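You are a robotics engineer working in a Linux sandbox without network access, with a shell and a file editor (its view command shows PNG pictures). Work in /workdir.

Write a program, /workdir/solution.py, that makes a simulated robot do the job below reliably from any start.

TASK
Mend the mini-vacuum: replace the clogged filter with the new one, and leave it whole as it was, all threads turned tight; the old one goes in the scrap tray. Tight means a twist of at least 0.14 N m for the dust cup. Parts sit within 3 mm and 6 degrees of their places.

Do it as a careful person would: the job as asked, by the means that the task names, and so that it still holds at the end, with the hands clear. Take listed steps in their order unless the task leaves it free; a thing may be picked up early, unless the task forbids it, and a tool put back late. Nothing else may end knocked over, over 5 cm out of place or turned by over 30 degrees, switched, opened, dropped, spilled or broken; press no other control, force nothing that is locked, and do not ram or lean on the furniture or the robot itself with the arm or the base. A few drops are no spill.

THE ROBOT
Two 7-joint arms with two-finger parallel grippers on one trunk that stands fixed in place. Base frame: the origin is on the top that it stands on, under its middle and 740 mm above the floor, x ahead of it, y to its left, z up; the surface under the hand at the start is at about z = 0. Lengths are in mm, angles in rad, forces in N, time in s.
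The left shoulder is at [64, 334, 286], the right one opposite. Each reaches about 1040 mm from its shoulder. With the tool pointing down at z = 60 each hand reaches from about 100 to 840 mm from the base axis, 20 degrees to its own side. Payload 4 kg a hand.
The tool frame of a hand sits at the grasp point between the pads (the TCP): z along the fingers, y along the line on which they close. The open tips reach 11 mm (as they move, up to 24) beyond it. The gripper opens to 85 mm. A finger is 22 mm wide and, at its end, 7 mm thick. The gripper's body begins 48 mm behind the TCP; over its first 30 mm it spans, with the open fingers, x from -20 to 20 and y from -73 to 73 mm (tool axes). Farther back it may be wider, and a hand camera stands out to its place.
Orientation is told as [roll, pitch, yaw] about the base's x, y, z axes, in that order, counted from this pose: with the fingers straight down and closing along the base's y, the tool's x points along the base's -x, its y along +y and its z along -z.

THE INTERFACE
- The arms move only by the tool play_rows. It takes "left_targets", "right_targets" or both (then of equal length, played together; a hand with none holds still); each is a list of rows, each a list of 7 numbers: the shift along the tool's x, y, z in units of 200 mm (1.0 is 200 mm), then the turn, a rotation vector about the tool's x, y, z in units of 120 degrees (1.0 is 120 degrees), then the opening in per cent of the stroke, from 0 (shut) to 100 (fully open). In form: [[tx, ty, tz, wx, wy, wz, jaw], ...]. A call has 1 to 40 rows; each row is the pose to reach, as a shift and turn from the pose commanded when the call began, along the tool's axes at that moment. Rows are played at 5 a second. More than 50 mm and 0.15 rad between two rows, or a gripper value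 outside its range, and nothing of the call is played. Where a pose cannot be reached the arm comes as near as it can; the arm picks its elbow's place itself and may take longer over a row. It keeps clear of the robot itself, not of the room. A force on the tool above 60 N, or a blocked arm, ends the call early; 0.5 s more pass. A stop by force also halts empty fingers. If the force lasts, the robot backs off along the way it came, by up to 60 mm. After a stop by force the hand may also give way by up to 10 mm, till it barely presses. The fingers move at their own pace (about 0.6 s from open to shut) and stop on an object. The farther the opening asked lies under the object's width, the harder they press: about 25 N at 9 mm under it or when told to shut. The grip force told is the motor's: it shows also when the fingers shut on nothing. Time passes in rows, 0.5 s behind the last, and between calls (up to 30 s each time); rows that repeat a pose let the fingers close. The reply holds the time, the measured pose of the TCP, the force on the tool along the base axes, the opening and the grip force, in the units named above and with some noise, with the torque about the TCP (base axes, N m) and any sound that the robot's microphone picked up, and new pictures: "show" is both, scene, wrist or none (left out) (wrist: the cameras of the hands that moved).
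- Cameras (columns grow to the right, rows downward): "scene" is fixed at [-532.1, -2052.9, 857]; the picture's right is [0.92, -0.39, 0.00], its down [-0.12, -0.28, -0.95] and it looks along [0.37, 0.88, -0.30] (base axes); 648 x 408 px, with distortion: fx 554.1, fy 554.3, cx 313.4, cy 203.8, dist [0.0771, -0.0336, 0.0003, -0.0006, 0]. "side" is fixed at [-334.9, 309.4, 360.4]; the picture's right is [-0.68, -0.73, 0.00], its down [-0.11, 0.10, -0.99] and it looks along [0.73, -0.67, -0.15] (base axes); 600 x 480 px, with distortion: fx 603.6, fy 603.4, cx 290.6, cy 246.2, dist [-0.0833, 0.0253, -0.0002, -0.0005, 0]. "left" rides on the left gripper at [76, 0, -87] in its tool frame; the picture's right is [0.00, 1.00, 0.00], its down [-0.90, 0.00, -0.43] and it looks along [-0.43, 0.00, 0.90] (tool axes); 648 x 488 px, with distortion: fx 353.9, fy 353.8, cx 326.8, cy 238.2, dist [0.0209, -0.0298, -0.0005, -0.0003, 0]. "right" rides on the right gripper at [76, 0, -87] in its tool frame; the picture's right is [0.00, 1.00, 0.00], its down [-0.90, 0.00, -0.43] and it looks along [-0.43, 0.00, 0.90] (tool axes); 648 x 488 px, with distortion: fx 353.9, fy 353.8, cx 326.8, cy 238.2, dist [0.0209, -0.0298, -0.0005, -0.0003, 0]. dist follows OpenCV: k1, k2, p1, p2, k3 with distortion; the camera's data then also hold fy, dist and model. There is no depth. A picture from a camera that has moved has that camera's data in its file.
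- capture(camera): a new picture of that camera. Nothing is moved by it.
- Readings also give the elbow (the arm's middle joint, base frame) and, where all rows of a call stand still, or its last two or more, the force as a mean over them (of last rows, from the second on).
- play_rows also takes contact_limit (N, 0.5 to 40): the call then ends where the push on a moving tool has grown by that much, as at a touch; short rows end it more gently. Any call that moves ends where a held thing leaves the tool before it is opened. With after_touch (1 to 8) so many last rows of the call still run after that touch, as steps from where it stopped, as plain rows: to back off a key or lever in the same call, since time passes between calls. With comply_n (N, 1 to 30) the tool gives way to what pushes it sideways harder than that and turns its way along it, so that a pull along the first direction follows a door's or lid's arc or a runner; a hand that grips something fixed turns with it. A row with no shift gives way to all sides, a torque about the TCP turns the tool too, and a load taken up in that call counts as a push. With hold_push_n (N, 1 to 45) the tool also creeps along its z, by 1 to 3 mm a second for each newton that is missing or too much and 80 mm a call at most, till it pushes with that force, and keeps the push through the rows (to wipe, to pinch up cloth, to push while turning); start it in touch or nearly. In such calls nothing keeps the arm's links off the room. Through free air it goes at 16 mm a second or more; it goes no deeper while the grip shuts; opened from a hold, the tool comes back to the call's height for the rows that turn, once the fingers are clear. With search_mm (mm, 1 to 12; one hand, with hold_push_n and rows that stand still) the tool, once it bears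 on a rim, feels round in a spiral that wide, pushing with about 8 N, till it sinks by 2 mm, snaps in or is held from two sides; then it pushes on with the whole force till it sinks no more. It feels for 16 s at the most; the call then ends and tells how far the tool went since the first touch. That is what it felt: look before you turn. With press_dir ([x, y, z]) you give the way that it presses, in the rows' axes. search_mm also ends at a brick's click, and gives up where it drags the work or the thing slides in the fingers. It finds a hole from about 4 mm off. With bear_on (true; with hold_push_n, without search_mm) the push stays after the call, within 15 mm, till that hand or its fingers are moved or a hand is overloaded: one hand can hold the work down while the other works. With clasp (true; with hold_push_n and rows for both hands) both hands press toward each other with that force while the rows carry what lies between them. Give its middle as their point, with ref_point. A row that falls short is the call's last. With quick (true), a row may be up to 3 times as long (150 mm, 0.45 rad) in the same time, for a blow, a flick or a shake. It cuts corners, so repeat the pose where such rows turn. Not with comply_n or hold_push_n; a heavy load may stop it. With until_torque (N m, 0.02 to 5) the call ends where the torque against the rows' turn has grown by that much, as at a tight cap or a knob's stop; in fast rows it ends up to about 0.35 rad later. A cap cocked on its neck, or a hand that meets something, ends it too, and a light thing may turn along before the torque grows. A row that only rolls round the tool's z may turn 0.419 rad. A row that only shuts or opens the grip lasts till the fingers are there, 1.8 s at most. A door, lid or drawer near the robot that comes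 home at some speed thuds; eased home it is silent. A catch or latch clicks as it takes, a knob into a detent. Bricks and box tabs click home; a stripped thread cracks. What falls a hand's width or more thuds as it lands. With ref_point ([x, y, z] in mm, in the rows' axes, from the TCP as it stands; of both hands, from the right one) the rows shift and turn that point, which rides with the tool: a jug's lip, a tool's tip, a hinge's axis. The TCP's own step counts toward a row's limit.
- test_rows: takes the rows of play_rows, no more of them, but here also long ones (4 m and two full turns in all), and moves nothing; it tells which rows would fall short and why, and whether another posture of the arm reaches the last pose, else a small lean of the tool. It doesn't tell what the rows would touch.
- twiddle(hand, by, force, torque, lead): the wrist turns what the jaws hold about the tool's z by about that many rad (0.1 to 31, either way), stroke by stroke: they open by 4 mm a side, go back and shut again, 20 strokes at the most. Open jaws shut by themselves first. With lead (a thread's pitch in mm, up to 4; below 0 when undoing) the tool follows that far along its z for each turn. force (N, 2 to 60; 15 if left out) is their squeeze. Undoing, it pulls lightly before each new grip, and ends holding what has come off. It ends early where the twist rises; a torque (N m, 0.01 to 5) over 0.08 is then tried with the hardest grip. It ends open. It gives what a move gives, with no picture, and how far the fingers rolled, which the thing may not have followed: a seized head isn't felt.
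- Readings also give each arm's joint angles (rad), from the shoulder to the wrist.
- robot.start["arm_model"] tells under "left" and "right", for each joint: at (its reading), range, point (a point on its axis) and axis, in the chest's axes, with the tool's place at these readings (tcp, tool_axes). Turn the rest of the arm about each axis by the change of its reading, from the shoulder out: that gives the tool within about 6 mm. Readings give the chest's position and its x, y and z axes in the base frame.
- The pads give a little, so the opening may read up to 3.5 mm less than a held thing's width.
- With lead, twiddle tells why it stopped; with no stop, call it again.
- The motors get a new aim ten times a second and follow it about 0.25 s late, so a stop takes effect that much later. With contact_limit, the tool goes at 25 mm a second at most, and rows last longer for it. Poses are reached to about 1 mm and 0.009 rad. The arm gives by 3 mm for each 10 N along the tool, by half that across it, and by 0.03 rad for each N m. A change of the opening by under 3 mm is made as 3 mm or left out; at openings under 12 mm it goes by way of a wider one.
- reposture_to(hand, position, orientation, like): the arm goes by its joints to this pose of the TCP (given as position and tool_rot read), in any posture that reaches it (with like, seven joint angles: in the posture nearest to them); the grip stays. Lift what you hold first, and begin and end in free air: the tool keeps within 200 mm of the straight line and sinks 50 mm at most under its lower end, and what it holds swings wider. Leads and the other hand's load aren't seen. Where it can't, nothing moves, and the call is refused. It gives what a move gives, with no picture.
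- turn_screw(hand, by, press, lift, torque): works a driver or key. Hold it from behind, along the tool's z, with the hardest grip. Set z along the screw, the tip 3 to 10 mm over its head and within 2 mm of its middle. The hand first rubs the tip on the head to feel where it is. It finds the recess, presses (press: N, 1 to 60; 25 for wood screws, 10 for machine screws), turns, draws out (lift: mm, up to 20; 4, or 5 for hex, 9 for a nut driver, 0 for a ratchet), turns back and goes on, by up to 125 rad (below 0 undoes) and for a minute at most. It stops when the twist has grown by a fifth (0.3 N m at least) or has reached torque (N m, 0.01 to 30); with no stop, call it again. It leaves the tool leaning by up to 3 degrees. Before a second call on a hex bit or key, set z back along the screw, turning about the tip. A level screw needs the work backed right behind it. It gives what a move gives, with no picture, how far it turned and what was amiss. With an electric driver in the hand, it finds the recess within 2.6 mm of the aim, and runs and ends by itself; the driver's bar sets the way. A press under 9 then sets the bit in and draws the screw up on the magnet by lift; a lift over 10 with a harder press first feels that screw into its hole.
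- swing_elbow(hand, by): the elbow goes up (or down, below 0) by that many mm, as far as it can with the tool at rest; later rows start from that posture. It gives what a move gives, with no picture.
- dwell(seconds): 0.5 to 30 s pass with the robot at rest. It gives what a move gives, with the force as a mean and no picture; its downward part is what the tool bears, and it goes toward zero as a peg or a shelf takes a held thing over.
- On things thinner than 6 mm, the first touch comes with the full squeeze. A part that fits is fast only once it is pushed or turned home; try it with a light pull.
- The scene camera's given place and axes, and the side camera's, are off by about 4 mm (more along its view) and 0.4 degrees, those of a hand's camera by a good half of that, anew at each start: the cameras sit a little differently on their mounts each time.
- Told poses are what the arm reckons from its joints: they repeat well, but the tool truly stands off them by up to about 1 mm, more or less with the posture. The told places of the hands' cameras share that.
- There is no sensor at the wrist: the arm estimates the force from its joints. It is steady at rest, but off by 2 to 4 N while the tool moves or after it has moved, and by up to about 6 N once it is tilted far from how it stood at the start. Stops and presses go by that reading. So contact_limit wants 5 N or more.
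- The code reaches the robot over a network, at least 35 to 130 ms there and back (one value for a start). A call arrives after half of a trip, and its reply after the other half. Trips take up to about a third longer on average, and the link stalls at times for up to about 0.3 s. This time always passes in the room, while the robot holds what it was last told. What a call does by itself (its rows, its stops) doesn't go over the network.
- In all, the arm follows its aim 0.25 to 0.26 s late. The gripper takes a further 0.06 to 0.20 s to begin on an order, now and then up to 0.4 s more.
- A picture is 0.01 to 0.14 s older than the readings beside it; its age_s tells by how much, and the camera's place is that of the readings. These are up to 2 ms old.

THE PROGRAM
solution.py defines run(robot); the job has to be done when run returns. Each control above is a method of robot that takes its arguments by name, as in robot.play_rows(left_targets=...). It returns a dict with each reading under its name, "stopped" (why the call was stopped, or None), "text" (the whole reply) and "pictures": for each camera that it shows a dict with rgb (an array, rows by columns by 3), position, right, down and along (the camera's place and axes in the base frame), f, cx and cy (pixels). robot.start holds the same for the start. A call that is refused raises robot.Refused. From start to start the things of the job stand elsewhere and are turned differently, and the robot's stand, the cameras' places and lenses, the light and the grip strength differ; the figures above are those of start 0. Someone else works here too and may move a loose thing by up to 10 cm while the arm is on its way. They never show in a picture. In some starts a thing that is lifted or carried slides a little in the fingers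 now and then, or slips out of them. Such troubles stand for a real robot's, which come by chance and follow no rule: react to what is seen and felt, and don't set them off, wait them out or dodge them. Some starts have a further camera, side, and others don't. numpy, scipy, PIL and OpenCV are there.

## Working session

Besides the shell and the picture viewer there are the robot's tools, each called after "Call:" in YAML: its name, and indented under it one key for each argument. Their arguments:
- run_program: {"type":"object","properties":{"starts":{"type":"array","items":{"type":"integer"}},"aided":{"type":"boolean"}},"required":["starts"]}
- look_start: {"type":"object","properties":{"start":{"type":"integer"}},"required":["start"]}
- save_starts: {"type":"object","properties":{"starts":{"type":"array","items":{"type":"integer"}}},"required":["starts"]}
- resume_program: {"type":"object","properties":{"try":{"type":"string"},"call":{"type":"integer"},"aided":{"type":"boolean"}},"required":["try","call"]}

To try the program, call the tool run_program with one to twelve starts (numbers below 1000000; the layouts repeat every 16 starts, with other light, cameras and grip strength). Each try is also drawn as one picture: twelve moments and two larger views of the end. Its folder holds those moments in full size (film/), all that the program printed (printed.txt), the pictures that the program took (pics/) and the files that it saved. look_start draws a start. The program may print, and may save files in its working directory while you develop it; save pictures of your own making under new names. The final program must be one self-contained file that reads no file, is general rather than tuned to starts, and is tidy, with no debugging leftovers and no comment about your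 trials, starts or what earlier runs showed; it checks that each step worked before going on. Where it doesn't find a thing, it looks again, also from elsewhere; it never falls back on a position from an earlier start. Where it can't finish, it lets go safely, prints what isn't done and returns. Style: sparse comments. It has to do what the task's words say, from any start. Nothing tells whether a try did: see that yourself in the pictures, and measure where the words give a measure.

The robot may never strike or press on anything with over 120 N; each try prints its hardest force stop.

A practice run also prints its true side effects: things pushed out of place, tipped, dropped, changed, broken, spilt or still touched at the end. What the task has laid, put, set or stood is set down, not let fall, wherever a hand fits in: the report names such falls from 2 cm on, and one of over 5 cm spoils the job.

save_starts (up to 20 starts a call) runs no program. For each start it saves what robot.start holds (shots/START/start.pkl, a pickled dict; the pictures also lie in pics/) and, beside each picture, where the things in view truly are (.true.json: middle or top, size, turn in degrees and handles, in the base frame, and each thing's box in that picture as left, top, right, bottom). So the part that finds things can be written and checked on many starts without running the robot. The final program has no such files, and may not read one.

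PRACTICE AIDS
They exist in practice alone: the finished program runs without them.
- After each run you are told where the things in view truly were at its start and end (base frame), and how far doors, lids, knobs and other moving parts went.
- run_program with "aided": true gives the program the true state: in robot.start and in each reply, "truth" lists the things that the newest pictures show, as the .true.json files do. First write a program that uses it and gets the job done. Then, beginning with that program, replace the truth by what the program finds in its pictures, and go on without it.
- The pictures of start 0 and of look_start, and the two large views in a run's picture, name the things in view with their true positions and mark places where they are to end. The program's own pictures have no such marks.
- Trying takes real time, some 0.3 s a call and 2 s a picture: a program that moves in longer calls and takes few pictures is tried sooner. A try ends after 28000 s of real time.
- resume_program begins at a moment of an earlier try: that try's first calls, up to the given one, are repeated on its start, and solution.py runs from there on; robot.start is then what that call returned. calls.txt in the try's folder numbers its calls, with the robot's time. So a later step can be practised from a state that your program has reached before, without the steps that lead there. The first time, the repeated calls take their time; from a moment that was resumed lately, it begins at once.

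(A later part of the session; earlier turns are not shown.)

```bash
cd /workdir && cat src/sight.py src/parts.py src/eyes.py
```

```text
# Hue as log(r/g) and log(b/g) with its leeway, then the range of brightness; the bare table is (0, 0) and 1.
COLOURS = {
    "table": ((0, 0), 0.04, 0.4, 9),
    "white": ((-0.03, 0.07), 0.04, 0.3, 9),
    "pale": ((-0.02, 0.05), 0.045, 0.3, 9),
    "grey": ((-0.04, 0.09), 0.09, 0, 9),
    "dark": ((-0.05, 0.11), 0.13, 0, 0.52),
    "tan": ((0.05, -0.05), 0.05, 0.2, 0.95),
    "brown": ((0.11, -0.1), 0.15, 0, 0.4),
    "orange": ((0.54, -0.47), (0.2, 0.36), 0, 9),
    "murky": ((0.4, -0.15), (0.3, 0.4), 0, 0.22),
    "blue": ((-0.54, 0.6), 0.3, 0, 9),
    "red": ((0.8, 0), 0.3, 0, 9),
}


def camera_axes(picture):
    return np.array([picture[key] for key in ("right", "down", "along")], float).T


def table_colour(pictures):
    pixels = np.vstack([cv2.blur(p["rgb"], (3, 3))[:300:4, ::4].reshape(-1, 3) for p in pictures]) + 1.0
    hue = np.log(pixels[:, ::2] / pixels[:, 1:2])
    keep = (abs(hue) < 0.35).all(1) & (pixels[:, 1] > np.percentile(pixels[:, 1], 40))
    for leeway in (0.06, 0.03):
        keep &= (abs(hue - np.median(hue[keep], 0)) < leeway).all(1)
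    return np.median(pixels[keep], 0)


def sample(image, pixels):
    flat = pixels.reshape(-1, pixels.shape[-2], 2).astype(np.float32)
    return cv2.remap(image, flat, None, cv2.INTER_LINEAR).reshape(pixels.shape[:-1] + image.shape[2:])


class View:
    """A picture from a hand's camera, with maps of its edges and colours."""

    def __init__(self, picture, mount, tcp, opening):
        self.picture, self.mount, self.tcp, self.opening, self.maps = picture, mount, tcp, opening, {}
        self.told = camera_axes(picture)
        self.tool = self.told @ mount[1].T
        self.correct(np.zeros(6))

    def correct(self, error):
        """Place the camera by the hand's own reading, corrected by a shift and a turn in the camera's axes."""
        self.eye = self.tcp + self.tool @ self.mount[0] + self.told @ error[:3]
        self.frame = self.told @ Rotation.from_rotvec(error[3:]).as_matrix()

    def project(self, points):
        p = self.picture
        local = (points - self.eye) @ self.frame
        x, y = np.moveaxis(np.clip(local[..., :2] / np.maximum(local[..., 2:], 1), -1.3, 1.3), -1, 0)
        k1, k2, p1, p2, k3 = p["dist"]
        square = x * x + y * y
        gain = 1 + square * (k1 + square * (k2 + square * k3))
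        return np.stack([p["f"] * (x * gain + 2 * p1 * x * y + p2 * (square + 2 * x * x)) + p["cx"],
                         p["fy"] * (y * gain + 2 * p2 * x * y + p1 * (square + 2 * y * y)) + p["cy"]], -1)

    def develop(self, white):
        image = self.picture["rgb"].astype(np.float32) / white.astype(np.float32)
        light = np.log(image + 0.25)
        grey = light.mean(-1)
        tensor = 0
        for channel, blur in ((grey, 0.9), (1.5 * (light[..., 0] - grey), 1.3), (1.5 * (light[..., 2] - grey), 1.3)):
            dy, dx = np.gradient(cv2.GaussianBlur(channel, (0, 0), blur))
            tensor = tensor + np.dstack([dx * dx - dy * dy, 2 * dx * dy, dx * dx + dy * dy])
        self.edges = tensor[..., :2] / (cv2.dilate(tensor[..., 2], np.ones((5, 5))) + 0.013 ** 2)[..., None]
        smooth = cv2.GaussianBlur(image, (0, 0), 1.2) + 0.01
        self.hue, self.brightness = np.log(smooth[..., ::2] / smooth[..., 1:2]), smooth[..., 1]
        self.clear = self.beside_fingers()

    def beside_fingers(self):
        clear = np.zeros(self.brightness.shape, np.float32)
        clear[3:-40, 3:-3] = 1
        half, tip = self.opening / 2, fingertip(self.opening)
        boxes = [(11.5, (half, half + 9), (tip - 40, tip)), (12, (half + 6, half + 15), (tip - 50, tip - 9)),
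                 (20, (half + 3, half + 26), (tip - 62, tip - 38)),
                 (20, (half / 2 + 6, half / 2 + 48), (-80, tip - 56))]
        for side in (-1, 1):
            for width, ys, zs in boxes:
                corners = np.array([(x, side * y, z) for x in (-width, width) for y in ys for z in zs])
                outline = cv2.convexHull(self.project(self.tcp + corners @ self.tool.T).round().astype(np.int32))
                cv2.fillConvexPoly(clear, outline, 0)
        return cv2.erode(clear, np.ones((3, 3)))

    def colour(self, name):
        if name not in self.maps:
            hue, leeway, least, most = COLOURS[name]
            off = np.linalg.norm((self.hue - hue) / leeway, axis=-1)
            lit = np.clip(np.minimum(self.brightness - least + 0.1, most + 0.1 - self.brightness) * 10, 0, 1)
            self.maps[name] = (lit / (1 + off ** 6)).astype(np.float32)
        return self.maps[name]

    def soft_edges(self, blur):
        if blur and blur not in self.maps:
            self.maps[blur] = cv2.GaussianBlur(self.edges, (0, 0), blur) * float(np.hypot(1, blur))
        return self.maps[blur] if blur else self.edges


class Lathe:
    """The look of a round thing. Its profile runs from the middle of the top round the outside; each row gives
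    a ring's radius, height and weight as an edge, then the colour and outline weight of the face after it."""

    def __init__(self, *profile, squash=1.0):
        self.stretch = np.array([1, squash, 1])
        corners = np.array([row[:2] for row in profile], float)
        run = np.diff(corners, axis=0)
        normals = unit(np.c_[-run[:, 1], run[:, 0]])
        rings, outlines, patches = [], [], []
        for i, (radius, height, weight, colour, outline) in enumerate(profile):
            before, after = normals[max(i - 1, 0)], normals[min(i, len(normals) - 1)]
            if weight:
                rings += [(radius, height, angle, weight, *before, *after) for angle in np.arange(-174, 180, 12) * DEG]
            if outline:
                count = int(np.clip(np.linalg.norm(run[i]) / 6, 1, 6))
                outlines += [(*(corners[i] + run[i] * (k + 0.5) / count), side, outline, *after)
                             for k in range(count) for side in (-1, 1)]
            if colour:
                patches += [(*(corners[i] + run[i] * share), angle, list(COLOURS).index(colour), *after)
                            for share in (0.3, 0.75) for angle in np.arange(-160, 180, 40) * DEG]
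        self.rings, self.outlines, self.patches = (np.array(rows, float).T for rows in (rings, outlines, patches))

    def seen_from(self, feet, ups, eye):
        """The eye's place beside each placement, a map into the base frame, and how squarely faces are seen."""
        rise = dot(eye - feet, ups)[:, None]
        toward = eye - feet - rise * ups
        out = np.linalg.norm(toward, axis=1)[:, None] + 1e-6
        frames = np.stack([unit(toward), np.cross(ups, unit(toward)), ups], 1)

        def place(x, y, z):
            return np.stack(np.broadcast_arrays(x, y, z + 0 * out), -1) * self.stretch @ frames

        def facing(r, h, angle, nr, nh):
            return (nr * (out * np.cos(angle) - r) + nh * (rise - h)) / np.hypot(out, rise - h)

        return out, rise, place, facing

    def edges(self, feet, ups, eye):
        """For each placement: points on its edges, their directions and their weights."""
        out, rise, place, facing = self.seen_from(feet, ups, eye)
        r, h, angle, weight, *normals = self.rings
        front = np.maximum(facing(r, h, angle, *normals[:2]), facing(r, h, angle, *normals[2:]))
        rings = (place(r * np.cos(angle), r * np.sin(angle), h), place(-np.sin(angle), np.cos(angle), 0),
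                 weight * np.clip(front * 12, 0, 1))
        r, h, side, weight, nr, nh = self.outlines
        cos = (r - nh / nr * (rise - h)) / out
        sin = side * np.sqrt(np.maximum(1 - cos ** 2, 0))
        lying = 1 - ups[:, 2:] ** 2
        weight = weight * (abs(cos) < 0.9) * (1 + 4 * lying)
        outlines = place(r * cos, r * sin, h), place(nh * cos, nh * sin, -nr), weight
        points, tangents, weights = (np.hstack(pair) for pair in zip(rings, outlines))
        return feet[:, None] + points, tangents, weights

    def spots(self, feet, ups, eye):
        """For each placement: points on its faces, their colours and their weights."""
        _, _, place, facing = self.seen_from(feet, ups, eye)
        r, h, angle, colour, nr, nh = self.patches
        # An end face that looks sideways takes its hue from the table.
        trust = np.where(abs(nh) > 0.9, np.clip(2 * nh * ups[:, 2:], 0.2, 1), 1)
        return (feet[:, None] + place(r * np.cos(angle), r * np.sin(angle), h), colour.astype(int),
                trust * np.clip(facing(r, h, angle, nr, nh) * 3 - 0.2, 0, 1))


class TrayLook:
    """The rim and the inside of the scrap tray, placed by its middle and the direction of its long side."""

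    def edges(self, feet, ways, eye):
        steps = np.linspace(-0.85, 0.85, 12)
        rim = np.array([(60 * s, 50 * side, 30, 1, 0, 0) for s in steps for side in (-1, 1)]
                       + [(60 * side, 50 * s, 30, 0, 1, 0) for s in steps for side in (-1, 1)])
        frames = np.stack([ways, np.cross(UP, ways), 0 * ways + UP], 1)
        return feet[:, None] + rim[:, :3] @ frames, rim[:, 3:] @ frames, np.ones((len(feet), len(rim)))

    def spots(self, feet, ways, eye):
        inside = np.array([(56 * x, 46 * y, 30) for x in np.linspace(-1, 1, 5) for y in np.linspace(-1, 1, 5)])
        frames = np.stack([ways, np.cross(UP, ways), 0 * ways + UP], 1)
        return feet[:, None] + inside @ frames, np.full(25, list(COLOURS).index("red")), np.ones((len(feet), 25))


def in_sight(view, points, pixels, screens):
    """Whether points are free of the fingers and, going by the first placement, of the screening solids."""
    seen = sample(view.clear, pixels)
    if screens:
        rays = points[0, :, None] + unit(view.eye - points[0])[:, None] * np.arange(3, 150, 4)[:, None]
        seen *= np.min([screen(rays) for screen in screens], (0, 2)) > 0
    return seen


def edge_match(view, look, feet, ups, blur, screens):
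    """How well the edges of placements agree with a picture, and the share of them that is in sight."""
    points, tangents, weights = look.edges(feet, ups, view.eye)
    pixels = view.project(points)
    dx, dy = np.moveaxis(unit(view.project(points + 0.5 * tangents) - pixels), -1, 0)
    edge = sample(view.soft_edges(blur), pixels)
    seen = weights * in_sight(view, points, pixels, screens)
    along = edge[..., 0] * (dy * dy - dx * dx) - 2 * edge[..., 1] * dx * dy
    return dot(seen, along) / (seen.sum(1) + 2), seen.sum(1) / weights.sum(1)


def colour_match(view, look, feet, ups, screens=()):
    points, colours, weights = look.spots(feet, ups, view.eye)
    pixels = view.project(points)
    seen = weights * in_sight(view, points, pixels, screens)
    agree = sum(dot(seen[:, colours == c], sample(view.colour(list(COLOURS)[c]), pixels[:, colours == c]))
                for c in set(colours))
    return agree / (seen.sum(1) + 0.5)


def best_views(scores):
    """Of several views, the worst third may have had something in the way."""
    return np.sort(scores, 0)[-((2 * len(scores) + 2) // 3):].mean(0)


def likeness(views, look, feet, ups, blur=0, screens=()):
    """One score for each placement: 0.6 or more for a true match, under 0.4 for chance."""
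    scores = []
    for view in views:
        edges, share = edge_match(view, look, feet, ups, blur, screens)
        colours = colour_match(view, look, feet, ups, screens)
        scores.append((edges + 0.15) * (colours + 0.3) * np.minimum(share / 0.3, 1))
    return best_views(scores)


def fit(views, look, foot, up, shifts, turns=(), pivot=None, screens=()):
    """The best placement near a guess, within about these shifts and these turns round a pivot; and its score."""
    ways = np.vstack([np.c_[shifts, np.zeros((len(shifts), 3))]] + [np.r_[0, 0, 0, turn] for turn in turns])
    pivot = foot if pivot is None else pivot
    reach = np.linalg.norm(shifts, axis=1).max() * views[0].picture["f"] / np.linalg.norm(views[0].eye - foot)
    dice, count = np.random.default_rng(1), 100 * len(ways)
    elite, scatter = np.zeros((1, len(ways))), np.eye(len(ways)) * 0.6
    while True:
        parents = elite[(dice.random(count) ** 2 * len(elite)).astype(int)]
        tries = np.vstack([elite, parents + dice.normal(size=parents.shape) @ scatter])
        moves = tries @ ways
        turned = Rotation.from_rotvec(moves[:, 3:])
        feet, ups = pivot + turned.apply(foot - pivot) + moves[:, :3], turned.apply(up)
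        gap = reach / count ** (1 / len(ways))
        scores = likeness(views, look, feet, ups, 3 if gap > 6 else 1.5 if gap > 2.5 else 0, screens)
        order = np.argsort(0.02 * dot(tries, tries) - scores)
        if reach < 0.8:
            return feet[order[0]], ups[order[0]], scores[order[0]]
        elite = tries[order[:count // 16]]
        variance = 0.1 * scatter.T @ scatter + 0.25 * np.cov(elite.T)
        scatter, reach = np.linalg.cholesky(variance).T, reach * 0.55


def across(axis):
    """Two directions square to an axis and to each other."""
    return np.linalg.svd(axis[None])[2][1:]


def search(views, look, feet, ups, middle=0.0, screens=(), free=False):
    """The best of many placements, refined on its level or freely; middle is where along its axis the thing turns."""
    ups = np.broadcast_to(ups, feet.shape)
    batches = np.array_split(np.arange(len(feet)), len(feet) // 4000 + 1)
    hues = np.concatenate([best_views([colour_match(view, look, feet[i], ups[i]) for view in views]) for i in batches])
    keep = np.argsort(-hues)[:4000]
    keep = keep[hues[keep] > 0.25]
    found = [(None, None, 0.0)]
    if len(keep):
        feet, ups = feet[keep], ups[keep]
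        scores = likeness(views, look, feet, ups, 1.5)
        for _ in range(3 if free else 8):
            best = np.argmax(scores)
            if scores[best] < 0.4 * found[-1][2] or scores[best] <= 0:
                break
            turns = 0.2 * across(ups[best]) if free else [0.15 * UP] if abs(ups[best, 2]) < 0.9 else []
            found.append(fit(views, look, feet[best], ups[best], 5 * np.eye(3)[:2 + free], turns,
                             feet[best] + middle * ups[best], screens))
            found.sort(key=lambda placement: placement[2])
            scores[(np.linalg.norm(feet - feet[best], axis=1) < 12) & (ups @ ups[best] > 0.9)] = 0
    return found[-1]


STAND, TRAY, HAND, PERCHED = "stand", "tray", "hand", "perched"
ASIDE = TABLE, FLAT, INVERTED = "table", "flat", "inverted"
CUP_SEAT, NECK, FILTER_TOP, TRAY_FLOOR = 118.0, 129.0, 170.0, 4.0
PITCH, TURNS = 4.0, 1.5
SLEEVE_WIDTH, SQUASHED = 35.1, 20.0
LEAST_DEPTH, MOST_DEPTH = 193.0, 240.0

CUP_LOOK = Lathe((0, 131, 0, None, 0), (8, 131, 0, "dark", 0), (16.2, 100, 0, "dark", 0.5),
                 (16.2, 87.5, 0.3, "dark", 0), (28.2, 77.3, 1.5, None, 0.3), (28.2, 17, 0.5, None, 0.3),
                 (28.2, 0, 0.5, None, 0), (25, 0, 0.3, None, 0), (0, 0, 0, None, 0))
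SHROUD_LOOK = Lathe((0, 60, 0, "orange", 0), (19.6, 60, 1, None, 0), (21.5, 58, 1, "orange", 1),
                    (21.5, 50, 1, None, 0.7), (21.5, 6.5, 1, "orange", 1), (21.5, 0, 1, None, 0),
                    (18, 0, 3.5, "murky", 0), (0, 0, 0, None, 0))
MOTOR_LOOK = Lathe((11, 110, 0, None, 0), (11, 117.6, 1, "grey", 0), (22, 118, 0.3, "dark", 0), (22, 129, 1, None, 0),
                   (24.3, 129, 1, "dark", 0), (24.4, 118, 1, None, 0), (28, 118, 1, "white", 0.5), (28, 80, 0, None, 0))


def sleeve_look(width=SLEEVE_WIDTH):
    return Lathe((0, 44, 0, None, 0), (13.6, 44, 1, "blue", 0), (17.55, 44, 1, "blue", 1), (17.55, 0, 1, "blue", 0),
                 (13.6, 0, 1, None, 0), (0, 0, 0, None, 0), squash=min(width / SLEEVE_WIDTH, 1))


def filter_look(cap, pleats, contrast):
    return Lathe((0, 60, 0, cap, 0), (11.7, 60, 1, None, 0), (13.1, 58.6, 0.7, None, 0),
                 (13, 55, 0.7, pleats, contrast), (13, 12, 0.4, None, 0), (13, 8, 0.7, None, 0),
                 (10.5, 8, 0, None, 0.5), (10.5, 1, 0.4, None, 0), (9.5, 0, 1, cap, 0), (0, 0, 0, None, 0))


@dataclass(eq=False)
class Part:
    """A round part: its look and measures, and where it was last seen; without a place it has to be sought.
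    Its sway is a lean from which it safely rocks back upright."""
    name: str
    look: Lathe
    radius: float
    height: float
    seat: float
    grip: float
    nozzle: float = 0.0
    sway: float = 0.0
    foot: np.ndarray = None
    axis: np.ndarray = None
    place: str = None
    spin: float = 0.0
    fallen: bool = False

    @property
    def length(self):
        return self.height + self.nozzle

    @property
    def gape(self):
        return 2 * self.radius + 18

    @property
    def grips(self):
        """Ways to take it, the surest first: how wide the fingers open, and whether they go round its ends."""
        by_ends = [(self.length + 12, True)] if self.lean > 0.97 and self.length < 70 else []
        return [(self.gape, False), (2 * self.radius + 9, False)] + by_ends

    def gape_for(self, in_hand):
        """How wide the fingers open to let go of it."""
        return max(self.gape, self.length * abs(in_hand[1][1]) + 12)

    @property
    def shallow(self):
        """How far short of its axis the TCP stays when it lies, so that the fingertips clear the table."""
        return max(27 - self.radius, 8)

    @property
    def middle(self):
        return self.foot + self.length / 2 * self.axis

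    @property
    def lean(self):
        return np.hypot(*self.axis[:2])

    def solids(self):
        shapes = [cylinder(self.foot, self.radius, self.height, self.axis)]
        return shapes + ([cylinder(self.foot, 16, self.length, self.axis)] if self.nozzle else [])

    def load(self, foot, axis):
        """Balls along the part."""
        heights = np.linspace(self.radius * 0.7, self.length - self.radius * 0.7, 5)
        return np.c_[foot + heights[:, None] * axis, np.where(heights < self.height, self.radius * 1.15, 20)]


def bench(stand, depth):
    """The stand, and keep-out volumes round a work strip that deep behind it: other stations, leaflets, the wall."""
    x, y = stand
    foot = np.array([x, y, 0.0])
    return [cylinder(foot, 46, 14), cylinder(foot, 38, 52), block(stand, (132, 26, 14)),
            block((x + 31, y + 350), (302, 396, 58)), block((x + 80, y + 209), (178, 80, 88)),
            block((x - 200, y - 435), (240, 400, 58)), block((x + 105, y - 460), (193, 430, 268), ramp=True),
            block((x + depth + 97, y + 170), (193, 1040, 268), ramp=True), block((x + 550, y), (200, 3000, 2000))]


def trunk():
    mast = unit(np.array([-0.25, 0.0, 1.0]))
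    return [cylinder(np.zeros(3), 56, 130), cylinder(90 * UP, 45, 900, mast)]


def tray_solid(tray, hollow=False):
    return block(tray[:2], (122, 102, 31), tray[2], hollow=hollow)


def grid(centre, reach, step, z=0.0):
    x, y = np.meshgrid(*[np.arange(-reach, reach + 1, step)] * 2)
    return np.c_[centre[0] + x.ravel(), centre[1] + y.ravel(), np.full(x.size, z)]


def headed(points, degrees):
    """Each point with each of these level directions."""
    return np.repeat(points, len(degrees), 0), np.tile(level(degrees * DEG), (len(points), 1))


def disc(feet, radius):
    """Points on the table round each foot."""
    ring = level(np.arange(0, 360, 24) * DEG) * radius
    return feet[:, None] * [1, 1, 0] + np.vstack([ring, ring * 0.55])


class Eyes:
    """What the camera of a hand finds."""

    def __init__(self, robot, hand):
        self.robot, self.hand = robot, hand
        picture = robot.start["pictures"][hand.side]
        self.mount = (picture["position"] - hand.pose[:3]) @ hand.rotation, hand.rotation.T @ camera_axes(picture)
        self.white, self.error = None, np.zeros(6)
        self.table_views = []

    def shot(self):
        hand = self.hand
        picture = self.robot.capture(camera=hand.side)["pictures"][hand.side]
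        view = View(picture, self.mount, hand.pose[:3], hand.opening)
        view.correct(self.error)
        return view

    def develop(self, views):
        if self.white is None:
            self.white = table_colour([view.picture for view in views])
        for view in views:
            view.develop(self.white)
        return views

    def look(self):
        return self.develop([self.shot()])[0]

    def calibrate(self, views, part):
        """Find how the camera sits on its mount, from views of one upright part from all sides; returns its score."""
        mark = part.foot + 77 * UP
        for reach in (5, 2):
            pixels = [view.project(fit([view], part.look, part.foot, UP, reach * LEVEL)[0] + 77 * UP) for view in views]

            def misses(guess):
                point, off = np.r_[guess[6:], mark[2]], []
                for view, pixel in zip(views, pixels):
                    view.correct(guess[:6])
                    off += list((view.project(point) - pixel) * np.linalg.norm(view.eye - point) / view.picture["f"])
                return np.r_[np.array(off) / 0.4, guess[:3] / 2.2, guess[3:6] / (0.17 * DEG)]

            best = least_squares(misses, np.r_[self.error, part.foot[:2]], loss="soft_l1",
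                                 x_scale=[1, 1, 1, 0.003, 0.003, 0.003, 1, 1]).x
            self.error, part.foot = best[:6], np.r_[best[6:], part.foot[2]]
            for view in views:
                view.correct(self.error)
        return likeness(views, part.look, part.foot[None], UP[None])[0]

    def find_tray(self, views, centre):
        foot, way, score = search(views, TrayLook(), *headed(grid(centre, 300, 12), np.arange(0, 180, 12)))
        return np.r_[foot[:2], np.arctan2(way[1], way[0])] if score > 0.5 else None

    def check_tray(self, view, tray, screens):
        """The tray's place as this view shows it, or None if it is not about where it was."""
        foot, way, score = fit([view], TrayLook(), np.r_[tray[:2], 0], level(tray[2]), 6 * LEVEL, [0.06 * UP],
                               screens=screens)
        return np.r_[foot[:2], np.arctan2(way[1], way[0])] if score > 0.45 else None

    def bare(self, feet, radius):
        """The share of the ground round each foot that was seen to be bare table."""
        points = disc(feet, radius)
        seen = [sample(view.colour("table") * view.clear, view.project(points)) for view in self.table_views]
        return (np.sort(seen, 0)[-min(2, len(seen))] > 0.3).mean(1)

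    def still_bare(self, view, foot, radius, screens):
        points = disc(foot[None], radius)
        pixels = view.project(points)
        seen = in_sight(view, points, pixels, screens)
        return (seen * (sample(view.colour("table"), pixels) < 0.02)).sum() < 0.3 * seen.sum() + 2

    def shows(self, views, point, colour):
        return np.mean([sample(view.colour(colour), view.project(point[None])) for view in views]) > 0.4

    def in_hand(self, view, look, held):
        """Foot and axis of a held part in the tool frame; it may have slid since it was last seen."""
        x, y, z = view.tool.T
        guess = view.tcp + view.tool @ held[0], view.tool @ held[1]
        foot, up, score = fit([view], look, *guess, np.array([1.5 * x, y, 1.5 * z]), [1.2 * DEG * y], view.tcp)
        for swing in (0, 22 * DEG, -22 * DEG):
            turn = Rotation.from_rotvec(swing * y)
            slid = fit([view], look, view.tcp + turn.apply(guess[0] - view.tcp), turn.apply(guess[1]),
                       np.array([6 * x, y, 10 * z]), [10 * DEG * y], view.tcp)
            if slid[2] > score + (0.15 if swing else 0.06):
                foot, up, score = slid
            if score > 0.7:
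                break
        return (foot - view.tcp) @ view.tool, up @ view.tool
```

```bash
cd /workdir && cat src/plan.py
```

```text
YAWS = np.arange(0, 360, 6) * DEG
TILTS = np.array([0, 10, -10, 20, -20, 30, -30, 40, -40, 50, -50]) * DEG
LYING_GRIPS = np.array([0.65, 0.8, 0.5, 0.3])
SPARE = 5


def spread(points, yaws, tilts):
    """All poses with these TCP points, yaws and tilts."""
    points = np.atleast_2d(points)
    index, yaw, tilt = (each.ravel() for each in np.meshgrid(np.arange(len(points)), yaws, tilts, indexing="ij"))
    return np.c_[points[index], yaw, tilt]


def slant(in_hand):
    """The tilt of the hand at which a part, held that way, is upright; nil for one held by its ends."""
    x, y, z = in_hand[1]
    return np.arctan2(-x, y * y - z)


def carrying(feet, yaws, in_hand, lean=0.0):
    """Poses that bring the foot of a held part to these points, with its axis leaning this far toward the yaws."""
    poses = np.c_[feet, yaws, np.full(len(feet), wrap(slant(in_hand) - lean))]
    poses[:, :3] -= axes(poses) @ in_hand[0]
    return poses


def gripped(part, poses, by_ends):
    """Foot and axis of a part in the tool frame, once the fingers at these poses have centred and squared it."""
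    tools = axes(poses)
    ups = unit(part.axis @ tools * ([0, 1, 0] if by_ends else [1, 0, 1]))
    middles = np.einsum("...ij,...i->...j", tools, part.middle - poses[..., :3]) * [1, 0, 1]
    return middles - part.length / 2 * ups, ups


def tip_height(poses, opening):
    return poses[..., 2] - fingertip(opening) * np.cos(poses[..., 4]) - 11 * abs(np.sin(poses[..., 4]))


def nearness(poses, pose):
    return np.exp(-np.linalg.norm((poses - pose) / [30, 30, 30, 0.4, 0.2], axis=1))


def possible(plan):
    return np.isfinite(plan[1]).any()


def outlook(plan, spare):
    """The cost of a plan if so many of its best poses should turn out to be out of the way."""
    return np.sort(plan[1])[spare:].min(initial=np.inf)


class Planner:
    """What is known of the workplace, and the choice of poses in it."""

    def __init__(self, robot):
        self.left, self.right = Hand(robot, "left"), Hand(robot, "right")
        self.eyes = Eyes(robot, self.right)
        self.cup = Part("dust cup", CUP_LOOK, 28, 86, CUP_SEAT, 85, nozzle=45)
        self.shroud = Part("mesh shroud", SHROUD_LOOK, 21.5, 60, 118, 42, sway=15 * DEG)
        self.sleeve = Part("foam sleeve", sleeve_look(), 17.5, 44, 118, 38, sway=17 * DEG)
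        self.old = Part("clogged filter", filter_look("tan", "brown", 1), 13, 60, 110, 50)
        self.new = Part("new filter", filter_look("white", "pale", 0.7), 13, 60, 110, 50)
        self.parts = [self.cup, self.shroud, self.sleeve, self.old, self.new]
        self.stand = self.tray = self.held = self.in_hand = None
        self.taken_spots, self.awkward_spots, self.standing_cost = [], [], {}

    def settle(self, part, foot, axis):
        """Note where a part is and what it rests on."""
        if part is self.sleeve and axis[2] < -0.5:
            foot, axis = foot + part.height * axis, -axis
        part.foot, part.axis = foot, axis
        if axis[2] > 0.99 and np.linalg.norm(foot[:2] - self.stand) < 6 and abs(foot[2] - part.seat) < 5.5:
            part.place, part.foot, part.axis = STAND, np.r_[foot[:2], part.seat], UP
        elif part.middle[2] > part.length / 2 + 12:
            part.place = PERCHED
        elif self.tray is not None and tray_solid(self.tray)(part.middle * [1, 1, 0]) < -10:
            part.place = TRAY
        else:
            part.place = TABLE

    def things(self, without=(), motor=True):
        """The solids of the vacuum, the tray and the parts."""
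        foot = np.r_[self.stand, 0]
        found = [cylinder(foot, 24, NECK), cylinder(foot, 28, 118)] if motor else []
        if self.tray is not None:
            found.append(tray_solid(self.tray, hollow=True))
        return found + [solid for part in self.parts if part.place and part not in without for solid in part.solids()]

    def depth(self):
        """How far behind the stand the table is clear; a part that has rolled further shows that there is room."""
        backs = [part.middle[0] + part.length / 2 * abs(part.axis[0]) + part.radius * np.hypot(*part.axis[1:])
                 for part in self.parts if part.place == TABLE]
        return np.clip(max(backs, default=0) - self.stand[0], LEAST_DEPTH, MOST_DEPTH)

    def doubt(self, foot):
        """Far back, a drawing on a leaflet may pass for a part."""
        return 0.15 * (foot is not None and foot[0] - self.stand[0] > LEAST_DEPTH)

    def solids(self, hand, without=(), other_arm=True, motor=True):
        """All that a hand has to keep clear of."""
        other = self.left if hand is self.right else self.right
        found = trunk() + [cylinder(hand.shoulder * [1, 1, 0], 57, 330)]
        if other_arm:
            found.append(balls(*other.body(other.pose, other.opening)))
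        if self.stand is None:
            return found + [block((400, -200), (500, 900, 268))]
        return found + bench(self.stand, self.depth()) + self.taken_spots + self.things([self.held, *without], motor)

    def rate(self, poses, opening, solids, least=5.0):
        """Cost of working at each pose, coming down from above; infinite where it won't do."""
        hand = self.right
        cost = np.maximum(hand.strain(poses), hand.strain(raised(poses, GATE)))
        room = np.where(np.isfinite(cost) & (abs(poses[:, 4]) < 76 * DEG), np.inf, -np.inf)
        for up in (0, 40, GATE):
            fine = np.flatnonzero(room >= least)
            for batch in np.array_split(fine, len(fine) // 300 + 1):
                here = clearance(hand, raised(poses[batch], up), opening, solids, floor=-2 - least)
                room[batch] = np.minimum(room[batch], here)
        cost += np.where(room < least, np.inf, 3 * np.exp(-np.maximum(room - least, 0) / 9))
        return cost + 2 * poses[:, 4] ** 2 + 0.8 * (abs(poses[:, 4]) > 0.1)

    def rate_on_stand(self, part, poses):
        """Cost of poses on the vacuum's axis, where the fingers work close to the neck."""
        stack = [other for other in self.parts if other.place == STAND] + [part]
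        cost = self.rate(poses, part.gape, self.solids(self.right, stack, motor=False), least=0)
        return np.where(tip_height(poses, 2 * part.radius) > NECK + 1, cost, np.inf)

    def grasps(self, part, gape, by_ends=False):
        """Poses to grip a part at, with their cost."""
        rise, heading = part.axis[2], np.arctan2(part.axis[1], part.axis[0])
        if by_ends:
            skews, alongs = [90, 90], [part.length / 2]
        elif abs(rise) > 0.6:
            skews, alongs = [0, 0], [part.grip if rise > 0 else part.height - part.grip]
        else:
            skews, alongs = [0, 0, 18, 18, -18, -18] if abs(rise) < 0.2 else [0, 0], part.height * LYING_GRIPS
        yaws = YAWS if abs(rise) > 0.99 else heading + np.multiply(skews, DEG) + np.pi * np.arange(len(skews))
        tilts = [0] if part is self.cup and part.place == STAND else TILTS
        poses = spread(part.foot + np.outer(alongs, part.axis), yaws, tilts)
        extra = np.repeat(np.arange(len(alongs)), len(yaws) * len(tilts))
        back = -axes(poses)[:, :, 2]
        aside = np.c_[unit(back - (back @ part.axis)[:, None] * part.axis), np.zeros((len(poses), 2))]
        if rise > 0.6:
            steep = poses[:, 4] > 0.5
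            poses = np.vstack([poses, (poses + 7 * aside)[steep], (poses + 12 * aside)[steep]])
            extra = np.r_[extra, extra[steep] + 1.5, extra[steep] + 5]
        else:
            poses, extra = poses + part.shallow * aside, extra + 8 * abs(axes(poses)[:, :, 1] @ part.axis)
        poses = self.right.unwound(poses)
        if np.linalg.norm(part.middle[:2] - self.stand) < 25:
            cost = self.rate_on_stand(part, poses)
        else:
            solids = self.solids(self.right, [part])
            cost = self.rate(poses, gape, solids, least=5 if rise > 0.99 and gape == part.gape else 0)
            shut = part.length if by_ends else SQUASHED if part is self.sleeve else 2 * part.radius
            cost[clearance(self.right, poses, shut, solids, floor=-np.inf) < 0] = np.inf
        return poses, np.where(clearance(self.right, poses, gape, part.solids()) > 0, cost + extra, np.inf)

    def room(self, part, spots, place):
        """How far a part's side would be from other things at these spots; nil where no bare table was seen.
        Laid flat, it may cross a marking."""
        apart = np.min([solid(spots + 8 * UP) for solid in self.solids(self.right, [part])], 0)
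        bare = self.eyes.bare(spots, part.radius + 2) > (0.65 if place == FLAT else 0.9)
        return (np.minimum(apart, tray_solid(self.tray)(spots)) - part.radius) * bare

    def free_spots(self, part, place):
        """Spots of bare table for a part, and how much each would crowd what is needed later."""
        spots = grid(self.stand + (10, -30), 182, 14)
        apart = self.room(part, spots, place)
        spots, crowding = spots[apart > 14], 2 * np.exp(-apart[apart > 14] / 20)
        needed = [(other.foot, 9 if other is self.new or other.axis[2] < 0.9 else 3)
                  for other in self.parts if other.place and other is not part]
        for point, weight in needed + [(self.tray, 5)] + [(spot, 12) for spot in self.awkward_spots]:
            crowding += weight * np.exp(-np.linalg.norm(spots[:, :2] - point[:2], axis=1) / 55)
        return spots, crowding

    def placings(self, part, place, in_hand):
        """Poses that set a part, held that way, down in a place, with their cost."""
        held_at = slant(in_hand)
        if place == STAND:
            yaws = YAWS - part.spin
            poses = self.right.unwound(carrying(np.tile(np.r_[self.stand, part.seat], (len(yaws), 1)), yaws, in_hand))
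            return poses, self.rate_on_stand(part, poses)
        if place == TRAY:
            lean = 90 * DEG * np.round(held_at / (90 * DEG)) if abs(held_at) > 1 else 0.0
            offsets = np.array([(x, y) for x in (0, -14, 14, -27, 27) for y in (0, -16, 16)
                                if not lean or abs(x) + abs(y) < 15])
            spots = np.r_[self.tray[:2], TRAY_FLOOR] + offsets @ level(self.tray[2] + np.array([0, np.pi / 2]))
            return self.landings(part, in_hand, spots, np.linalg.norm(offsets, axis=1) / 30, YAWS, lean, 5)
        spots, crowding = self.free_spots(part, place)
        if place == TABLE:
            plan = self.landings(part, in_hand, spots, crowding, YAWS[::3], 0.0, 10)
            if np.isfinite(outlook(plan, SPARE)) or not part.sway:
                return plan
            return self.landings(part, in_hand, spots, crowding + 3, YAWS[::3], np.copysign(part.sway, held_at), 6)
        if place == INVERTED:
            return self.landings(part, in_hand, spots, crowding, YAWS[::3], np.pi, 10)
        lean = 0.0 if abs(in_hand[1][1]) > 0.5 else np.copysign(90 * DEG, held_at)
        poses, cost = self.landings(part, in_hand, spots, crowding, YAWS[::3], lean, 2)
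        poses, cost = poses[np.isfinite(cost)], cost[np.isfinite(cost)]
        feet, ups = poses[:, :3] + axes(poses) @ in_hand[0], axes(poses) @ in_hand[1]
        if len(cost):
            steep = abs(held_at) > 105 * DEG
            anywhere = part is self.held or steep and part.axis[2] < -0.6
            cost += np.minimum(self.rate_lying(part, feet, ups, steep), 30 if anywhere else np.inf)
            for reach in (part.radius / 2, part.length - part.radius / 2):
                cost[self.room(part, feet + reach * ups - part.radius * UP, place) < 5] = np.inf
        return poses, cost

    def landings(self, part, in_hand, spots, extra, yaws, lean, least):
        """Poses that rest a held part on these spots with this lean, with their cost."""
        poses = carrying(np.repeat(spots, len(yaws), 0), np.tile(yaws, len(spots)), in_hand, lean)
        ups = axes(poses) @ in_hand[1]
        middles = part.radius * np.hypot(ups[:, 0], ups[:, 1]) + part.length / 2 * abs(ups[:, 2])
        poses[:, :3] += middles[:, None] * UP - part.length / 2 * ups
        poses = self.right.unwound(poses)
        cost = self.rate(poses, part.gape_for(in_hand), self.solids(self.right, [part]), least)
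        return poses, cost + np.repeat(extra, len(yaws))

    def rate_lying(self, part, feet, ups, steep):
        """Cost of standing a part up from where it would lie. After a steep grip, it is a gain already if the part
        can then be taken from straight above and laid down once more."""
        cost, solids = np.full(len(feet), np.inf), self.solids(self.right, [part])
        along = part.height * LYING_GRIPS[0]
        self.standing_cost[0] = 15 if steep else np.inf
        for tilt in [0, *TILTS[abs(TILTS) > 15 * DEG]]:
            turn = np.pi * (tilt > 0)
            if tilt not in self.standing_cost:
                up, _, above = axes(np.r_[0, 0, 0, turn, tilt])
                in_hand = -part.shallow * above - along * up, up
                self.standing_cost[tilt] = outlook(self.placings(part, TABLE, in_hand), 2 * SPARE)
            if np.isfinite(self.standing_cost[tilt]):
                yaws = np.arctan2(ups[:, 1], ups[:, 0]) + turn
                poses = self.right.unwound(np.c_[feet + along * ups + part.shallow * UP, yaws, 0 * yaws + tilt])
                cost = np.minimum(cost, self.standing_cost[tilt] + self.rate(poses, part.gape, solids))
        return cost

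    def choose_grasp(self, part, place, gape, by_ends):
        """Grasps with their cost, which includes that of setting the part down in its next place."""
        poses, cost = self.grasps(part, gape, by_ends)
        feet, ups = gripped(part, poses, by_ends)
        coarse = np.c_[feet / 4, ups * 12].round().astype(int)
        kinds = np.unique(coarse, axis=0, return_inverse=True)[1].ravel()
        total, tried, spare = np.full(len(poses), np.inf), set(), SPARE if place in ASIDE else 0
        for i in np.argsort(cost):
            if np.isinf(cost[i]) or np.isfinite(total).any() and cost[i] > cost[total.argmin()] + 1.5:
                break
            if kinds[i] not in tried:
                tried.add(kinds[i])
                same = kinds == kinds[i]
                plan = self.placings(part, place, (feet[i], ups[i]))
                total[same] = cost[same] + min(outlook(plan, spare), outlook(plan, 0) + 10 if place == FLAT else np.inf)
        return poses, total

    def next_step(self, part, goal):
        """The next place for a part on its way to a goal and the grip for that, or None. One that has fallen over is
        first stood up, or laid so that it can be. The sleeve's ends are alike, so either may become its foot."""
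        self.standing_cost = {}
        places = [goal, TABLE] if part.axis[2] > 0.6 else [TRAY] * (goal == TRAY) + [TABLE, FLAT]
        places += [INVERTED] * bool(part.axis[2] < -0.6)
        ends = [(part.foot, part.axis)]
        if part is self.sleeve and part.lean > 0.8:
            ends.append((part.foot + part.height * part.axis, -part.axis))
        for place, (gape, by_ends), end in product(dict.fromkeys(places), part.grips, ends):
            part.foot, part.axis = end
            if not (by_ends and place == TABLE) and possible(self.choose_grasp(part, place, gape, by_ends)):
                return place, gape, by_ends
        return None

    def blocker(self, part, goal):
        """The part that has to be moved before this one can be, and its next step."""
        others = [other for other in self.parts if other.place == TABLE and other is not part]
        for other in sorted(others, key=lambda other: np.linalg.norm(other.middle - part.middle)):
            other.place = None
            freed = self.next_step(part, goal)
            other.place = TABLE
            step = freed and self.next_step(other, TABLE)
            if step:
                return other, step
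        part.place = None
        raise Trouble(f"the hand cannot get at the {part.name}")

    def resting(self, part, centre):
        """Placements on the table or in the tray in which a part may be: upright, upside down, lying."""
        solids = trunk() + bench(self.stand, MOST_DEPTH) + self.things([part])
        for step, axis in ((4, UP), (4, -UP), (7, None)):
            spots = grid(centre, 280, step)
            spots = spots[np.min([solid(spots + part.radius * UP) for solid in solids], 0) > 0.3 * part.radius]
            if self.tray is not None:
                spots[tray_solid(self.tray)(spots) < 0, 2] = TRAY_FLOOR
            if axis is None:
                spots, ways = headed(spots + part.radius * UP, np.arange(0, 360, 15))
                yield spots - part.length / 2 * ways, ways
            else:
                yield spots + part.length * (axis[2] < 0) * UP, axis

    def perching(self, part):
        """Placements on top of the motor unit, straight or askew."""
        dice = np.random.default_rng(2)
        leans, heights = 75 * DEG * dice.random((30000, 1)) ** 1.5, 60 * dice.random(30000)
        ups = np.cos(leans) * UP + np.sin(leans) * level(dice.uniform(0, 2 * np.pi, 30000))
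        spots = self.stand + dice.normal(size=(30000, 2)) * 6 - 12 * ups[:, :2]
        return np.c_[spots, part.seat + heights], ups
```

```bash
cd /workdir && sed -n 1,340p src/job.py
```

```text
WORK_AREA = np.array([290.0, -250.0])
HOLD_HEIGHT, HOLD_TILT, HOLD_SHORT = 102.0, -78 * DEG, 7.0
BENT_OVER = [0.25, 0.1, 0.0, 2.2, 0.2, -0.8, 0.0]
THREAD = 2 * np.pi * TURNS
TORQUE = 0.25
LIGHT_GRIP = 32.3
# Fingers that shut further would catch a slipping cup by its nozzle and pull that off.
CUP_GRIP = 39.0
# On the filter's cap the sleeve tips toward the camera more readily than away from it.
SET_BACK = 0.9
# The way of the sleeve's mouth over the filter's cap: offset toward its low side, height and lean.
HOOK = [(5, 12, 0.45), (5, 1.5, 0.45), (-1.5, 1.2, 0.45), (-2, -1.8, 0.22), (-2, -5, 0), (0, -10, 0)]


class Job(Planner):
    def __init__(self, robot):
        super().__init__(robot)
        self.gate = self.gape = 0
        self.mishaps, self.bumps, self.tight, self.nozzle_off = [], [], False, False
        self.waiting, self.left_gate = self.left.unwound([530, 190, 440, 160 * DEG, HOLD_TILT]), None

    # ---- moving

    def travel(self, hand, goal, then=None):
        """Go to a pose by a clear way, if the arm can, and can go on from there to a further pose."""
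        load = self.held.load(*self.in_hand) if self.held and hand is self.right else None
        for _, poses in zip(range(5), routes(hand, goal, self.solids(hand), load)):
            if hand.can_follow(poses if then is None else np.vstack([poses, hand.line(goal, then)])):
                stop = hand.play(poses)
                if hand is self.right:
                    self.gate = hand.aim[2] + 50 if stop else 0
                self.check_held()
                if stop:
                    raise Trouble(f"the {hand.side} arm was stopped on its way: {stop}")
                hand.reckon()
                return True
        return False

    def unwind(self, hand, pose, like):
        """Near the upright, the upper arm winds joints 1 and 3 against each other; undo that at a pose in free air."""
        if abs(hand.joints[2]) > 0.7 and self.travel(hand, pose):
            with suppress(hand.robot.Refused):
                hand.reposture(pose, like)

    def unwind_right(self):
        if not self.held:
            reach = WORK_AREA - self.right.shoulder[:2]
            heading = np.arctan2(reach[1], reach[0])
            self.unwind(self.right, np.r_[WORK_AREA, 380, heading + np.pi, 0], [heading, 0.0, 0.0, 1.8, 0.0, 1.55, 0.0])

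    def go_above(self, poses, cost, sighting=False):
        """Go above the best of these poses that can be reached; for sighting, so that the camera sees past the load."""
        self.unwind_right()
        cost = cost + sum(6 * nearness(poses, pose) for pose in self.bumps)
        for _ in range(8):
            if not np.isfinite(cost).any():
                break
            best = poses[np.argmin(cost)]
            aside = 0
            if sighting:
                aside = np.interp(best[4], [-0.87, 0, 0.87], [65, 32, -22]) + 1.3 * (self.held.radius - 17)
            gate = shifted(best, GATE * UP + aside * level(best[3]))
            if self.travel(self.right, gate, then=best):
                self.gate = gate[2]
                self.right.lift_elbow()
                return best
            cost += 2 * nearness(poses, best)
            cost[(poses == best).all(1)] = np.inf
        raise NoWay("there is no clear way for the right hand")

    def rise(self):
        if self.right.aim[2] < self.gate - 1:
            self.right.move(raised(self.right.aim, self.gate - self.right.aim[2]), step=12)
            self.right.reckon()
        self.check_held()

    def check_held(self):
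        part = self.held
        if part and not self.right.holds():
            self.held, part.place, part.foot, part.fallen = None, None, self.right.pose[:3], True
            part.spin += self.right.pose[3]
            raise Trouble(f"the {part.name} slipped out of the fingers")

    # ---- looking

    def overview(self, centre):
        """Views of a place from high up and from four sides."""
        hand, views = self.right, []
        reach = centre - hand.shoulder[:2]
        yaws = np.arctan2(reach[1], reach[0]) + np.array([40, 130, 220, 310]) * DEG
        poses = hand.unwound(np.c_[np.r_[centre, 380] - 80 * level(yaws), yaws, np.zeros(4)])
        hand.jaw = hand.jaw if self.held else 85
        self.unwind_right()
        for pose in poses[::-1 if hand.posture(hand.aim)[4] > 0 else 1]:
            if self.travel(hand, pose):
                views.append(self.eyes.shot())
        return self.eyes.develop(views) if len(views) > 1 else []

    def rounds(self, centre):
        """Overviews of a place, then of the places round it."""
        for shift in ((0, 0), (0, -130), (0, 130), (130, 0), (-100, 0)):
            views = self.overview(centre + shift)
            if views:
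                yield centre + shift, views

    def survey(self):
        cup, eyes = self.cup, self.eyes
        for centre, views in self.rounds(WORK_AREA):
            cup.foot = search(views, cup.look, grid(centre, 250, 5, cup.seat), UP)[0]
            if cup.foot is not None and eyes.calibrate(views, cup) > 0.42:
                break
        else:
            raise Trouble("the vacuum is not to be seen")
        self.stand = cup.foot[:2]
        if np.linalg.norm(self.stand - centre) > 120:
            centre, views = self.stand, self.overview(self.stand) or views
        self.settle(cup, cup.foot, UP)
        close = []
        for roll in (1.6, -0.5, -2.6):
            self.go_above(*self.wound(roll))
            close.append(eyes.look())
        eyes.calibrate(views + close, cup)
        self.stand, eyes.table_views = cup.foot[:2], views
        for part in (cup, self.shroud, self.sleeve, self.old):
            self.settle(part, np.r_[self.stand, part.seat], UP)
        self.tray = eyes.find_tray(views, centre)
        if self.tray is None:
            self.seek_tray()
        if not self.find(self.new, views, centre):
            self.seek(self.new)

    def seek_tray(self):
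        for centre, views in self.rounds(self.stand):
            self.tray = self.eyes.find_tray(views, centre)
            if self.tray is not None:
                return
        raise Trouble("the scrap tray is not to be seen")

    def find(self, part, views, centre):
        """Search views for a part, however it has come to rest."""
        screens, found = self.things([part]), []
        for feet, ups in self.resting(part, centre):
            foot, axis, score = search(views, part.look, feet, ups, part.length / 2, screens)
            found.append((foot, axis, score))
            if part.foot is None and score > 0.62:
                break
            if 0.25 < score < 0.85:
                middle = foot + part.length / 2 * axis
                askew = fit(views, part.look, foot, axis, 10 * np.eye(3), 0.4 * across(axis), middle, screens)
                if askew[2] > score + 0.1:
                    found.append(askew)
        else:
            found.append(search(views, part.look, *self.perching(part), part.length / 2, screens, free=True))
        score, foot, axis = max(((score - self.doubt(foot), foot, axis) for foot, axis, score in found),
                                key=lambda placement: placement[0])
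        if score > 0.42:
            self.settle(part, foot, axis)
        return score > 0.42

    def seek(self, part):
        last = self.stand if part.foot is None else part.foot[:2]
        for centre, views in self.rounds(self.stand + np.clip((last - self.stand) / 2, -60, 60)):
            tray = self.eyes.find_tray(views, centre)
            self.tray = self.tray if tray is None else tray
            self.review(views, centre)
            if self.find(part, views, centre):
                return
        raise Stranded(f"the {part.name} is not to be seen")

    def review(self, views, centre):
        """Follow up parts that have been knocked or moved aside."""
        for part, place in [(part, part.place) for part in self.parts if part.place in (TABLE, TRAY)]:
            try:
                self.locate(part, views)
            except Trouble:
                if not self.find(part, views, centre):
                    part.place = place

    def locate(self, part, views, height=0.0):
        """Make sure that a part is about where it is believed to be, to within this height, and note just where."""
        shifts = np.diag([6, 6, height]) if height else 6 * LEVEL
        turns = [0.12 * UP] if abs(part.axis[2]) < 0.9 else []
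        foot, axis, score = fit(views, part.look, part.foot, part.axis, shifts, turns, part.middle, self.things([part]))
        if score < 0.33:
            part.place = None
            raise Trouble(f"the {part.name} is not where it was")
        self.settle(part, foot, axis)

    def watch_held(self):
        """See how the part sits in the fingers."""
        part, view = self.held, self.eyes.look()
        look = sleeve_look(self.right.opening) if part is self.sleeve else part.look
        self.in_hand = self.eyes.in_hand(view, look, self.in_hand)
        part.foot, part.axis = view.tcp + view.tool @ self.in_hand[0], view.tool @ self.in_hand[1]
        return view

    def sight_seat(self, view):
        """The middle of the part that the held one goes over, and that of its seat."""
        if self.held is self.new:
            foot, _, score = fit([view], MOTOR_LOOK, np.r_[self.stand, 0], UP, np.diag([5, 5, 3]),
                                 screens=self.things(motor=False))
            self.stand = foot[:2] if score > 0.6 else self.stand
            return self.stand, self.stand
        below = {self.sleeve: self.new, self.shroud: self.sleeve, self.cup: self.shroud}[self.held]
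        self.locate(below, [view], 3)
        if below.place != STAND:
            raise Trouble(f"the {below.name} is not in its seat")
        entry = below.foot[:2]
        return entry, (entry + self.stand) / 2 if self.held is self.shroud else entry

    # ---- the left hand

    def ready_left(self):
        """Bend the left wrist over, so that it can grip from the side with its camera on top."""
        left = self.left
        if not self.travel(left, left.unwound([440, 230, 450, 165 * DEG, -30 * DEG])):
            raise Trouble("the left arm cannot get out of the way")
        left.reposture(self.waiting, BENT_OVER)

    def hold_motor(self):
        if self.left_gate is not None:
            return
        left = self.left
        poses = left.unwound(spread(np.r_[self.stand, HOLD_HEIGHT], np.arange(40, 125, 5) * DEG, [HOLD_TILT]))
        ahead = axes(poses)[:, :, 2]
        poses[:, :3] -= HOLD_SHORT * ahead
        gates = poses - np.c_[40 * ahead - 45 * UP, np.zeros((len(poses), 2))]
        solids = self.solids(left, [part for part in self.parts if part.place == STAND], other_arm=False, motor=False)
        room = np.min([clearance(left, poses + share * (gates - poses), 85, solids) for share in (0, 0.5, 1)], 0)
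        cost = left.strain(poses) + np.exp(-room / 8) + (poses[:, 3] - 70 * DEG) ** 2
        for best in np.argsort(cost)[:4]:
            if room[best] > -2 and self.travel(left, gates[best], then=poses[best]):
                break
        else:
            raise Trouble("the left hand cannot get at the motor unit")
        self.left_gate = gates[best]
        if left.move(poses[best], step=5, rest=1, contact_limit=10):
            raise Trouble("the left hand met something beside the motor unit")
        left.trim(poses[best])
        if abs(left.grip(0) - 55) > 4:
            raise Trouble("the left hand has not got hold of the motor unit")

    def release_motor(self):
        if self.left_gate is not None:
            gate, self.left_gate = self.left_gate, None
            self.left.grip(85)
            self.left.move(gate, step=15)
            self.travel(self.left, self.waiting)
            self.unwind(self.left, self.waiting, BENT_OVER)

    # ---- the right hand

    def approach(self, part, plan, gape):
        """Bring the open fingers round a part, looking twice on the way, as it may be moved meanwhile."""
        right = self.right
        right.jaw = self.gape = gape
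        for _ in range(4):
            pose = self.go_above(*plan())
            for height in (42, 0):
                middle, axis = part.middle, part.axis
                self.locate(part, [self.eyes.look()])
                if np.linalg.norm(part.middle - middle) > 5 or part.axis @ axis < 0.997:
                    break
                pose = shifted(pose, part.middle - middle)
                if right.move(raised(pose, height), step=5, contact_limit=9):
                    self.bumps.append(pose)
                    part.place = STAND if part.place == STAND else None
                    raise Trouble(f"the fingers met something beside the {part.name}")
            else:
                return
            self.rise()
        raise Trouble(f"the {part.name} does not stay put")

    def grasp(self, part, plan, gape, by_ends=False):
        right, width = self.right, part.length if by_ends else 2 * part.radius
        self.approach(part, plan, gape)
        right.shut = CUP_GRIP if part is self.cup else 0
        if not (16 if part is self.sleeve else width - 5) < right.grip(right.shut) < width + 5:
            part.place = None
            raise Trouble(f"the fingers missed the {part.name}")
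        self.held, self.in_hand = part, gripped(part, right.pose, by_ends)
        part.place, part.spin, part.fallen = HAND, part.spin - right.pose[3], False

    def comes_free(self):
        stop = self.right.move(raised(self.right.aim, 15), step=5, contact_limit=12)
        self.check_held()
        return not stop

    def lift(self):
        if not self.comes_free():
            name = self.held.name
            self.let_go()
            raise Trouble(f"the {name} is stuck")
        self.rise()
        self.watch_held()

    def let_go(self):
        part, right = self.held, self.right
        part.spin += right.pose[3]
        foot, axis = right.pose[:3] + right.rotation @ self.in_hand[0], right.rotation @ self.in_hand[1]
        self.gape = part.gape_for(self.in_hand)
        right.grip(self.gape)
        self.held = None
        self.settle(part, foot, axis)
        self.rise()

    def lower(self, pose):
        """Set the held part down on the table or in the tray."""
        right = self.right
        if not right.move(raised(pose, 12), step=5, contact_limit=10):
            right.move(raised(pose, -8), step=2, contact_limit=6)
        self.check_held()
        return right.pose[2] - pose[2] < 9

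    def upright_at(self, centre, height, lean=0.0):
        """The pose that has the foot of the held part there, at the hand's present yaw."""
        return carrying(np.r_[centre, height][None], self.right.aim[3:4], self.in_hand, lean)[0]

    def insert(self, entry, seat):
        """Lower the held part over what stands on the motor unit and into its seat, feeling for it at the end."""
        part, right = self.held, self.right
        home = self.upright_at(seat, part.seat)
        if tip_height(home, right.opening) < NECK - 1:
            return False
        way = [(seat, NECK)] if part is self.new else [(entry, 184), (entry, 152), (seat, NECK + 5)]
        clear, *way = (self.upright_at(centre, height) for centre, height in way)
        right.move(raised(home, GATE), rest=1)
        if right.move(clear, step=5, rest=1, contact_limit=10):
            return False
        right.trim(clear)
        right.move(*way, raised(home, -6), step=3, contact_limit=6)
        for _ in range(2):
            self.check_held()
            if right.pose[2] - home[2] > 2.5:
                down = (-UP @ right.rotation).tolist()
                right.play(np.array([right.aim] * 2), hold_push_n=8, search_mm=4, press_dir=down)
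        self.check_held()
        # A cup that has reached the neck may have caught its thread; lifted, it would take the motor unit along.
```

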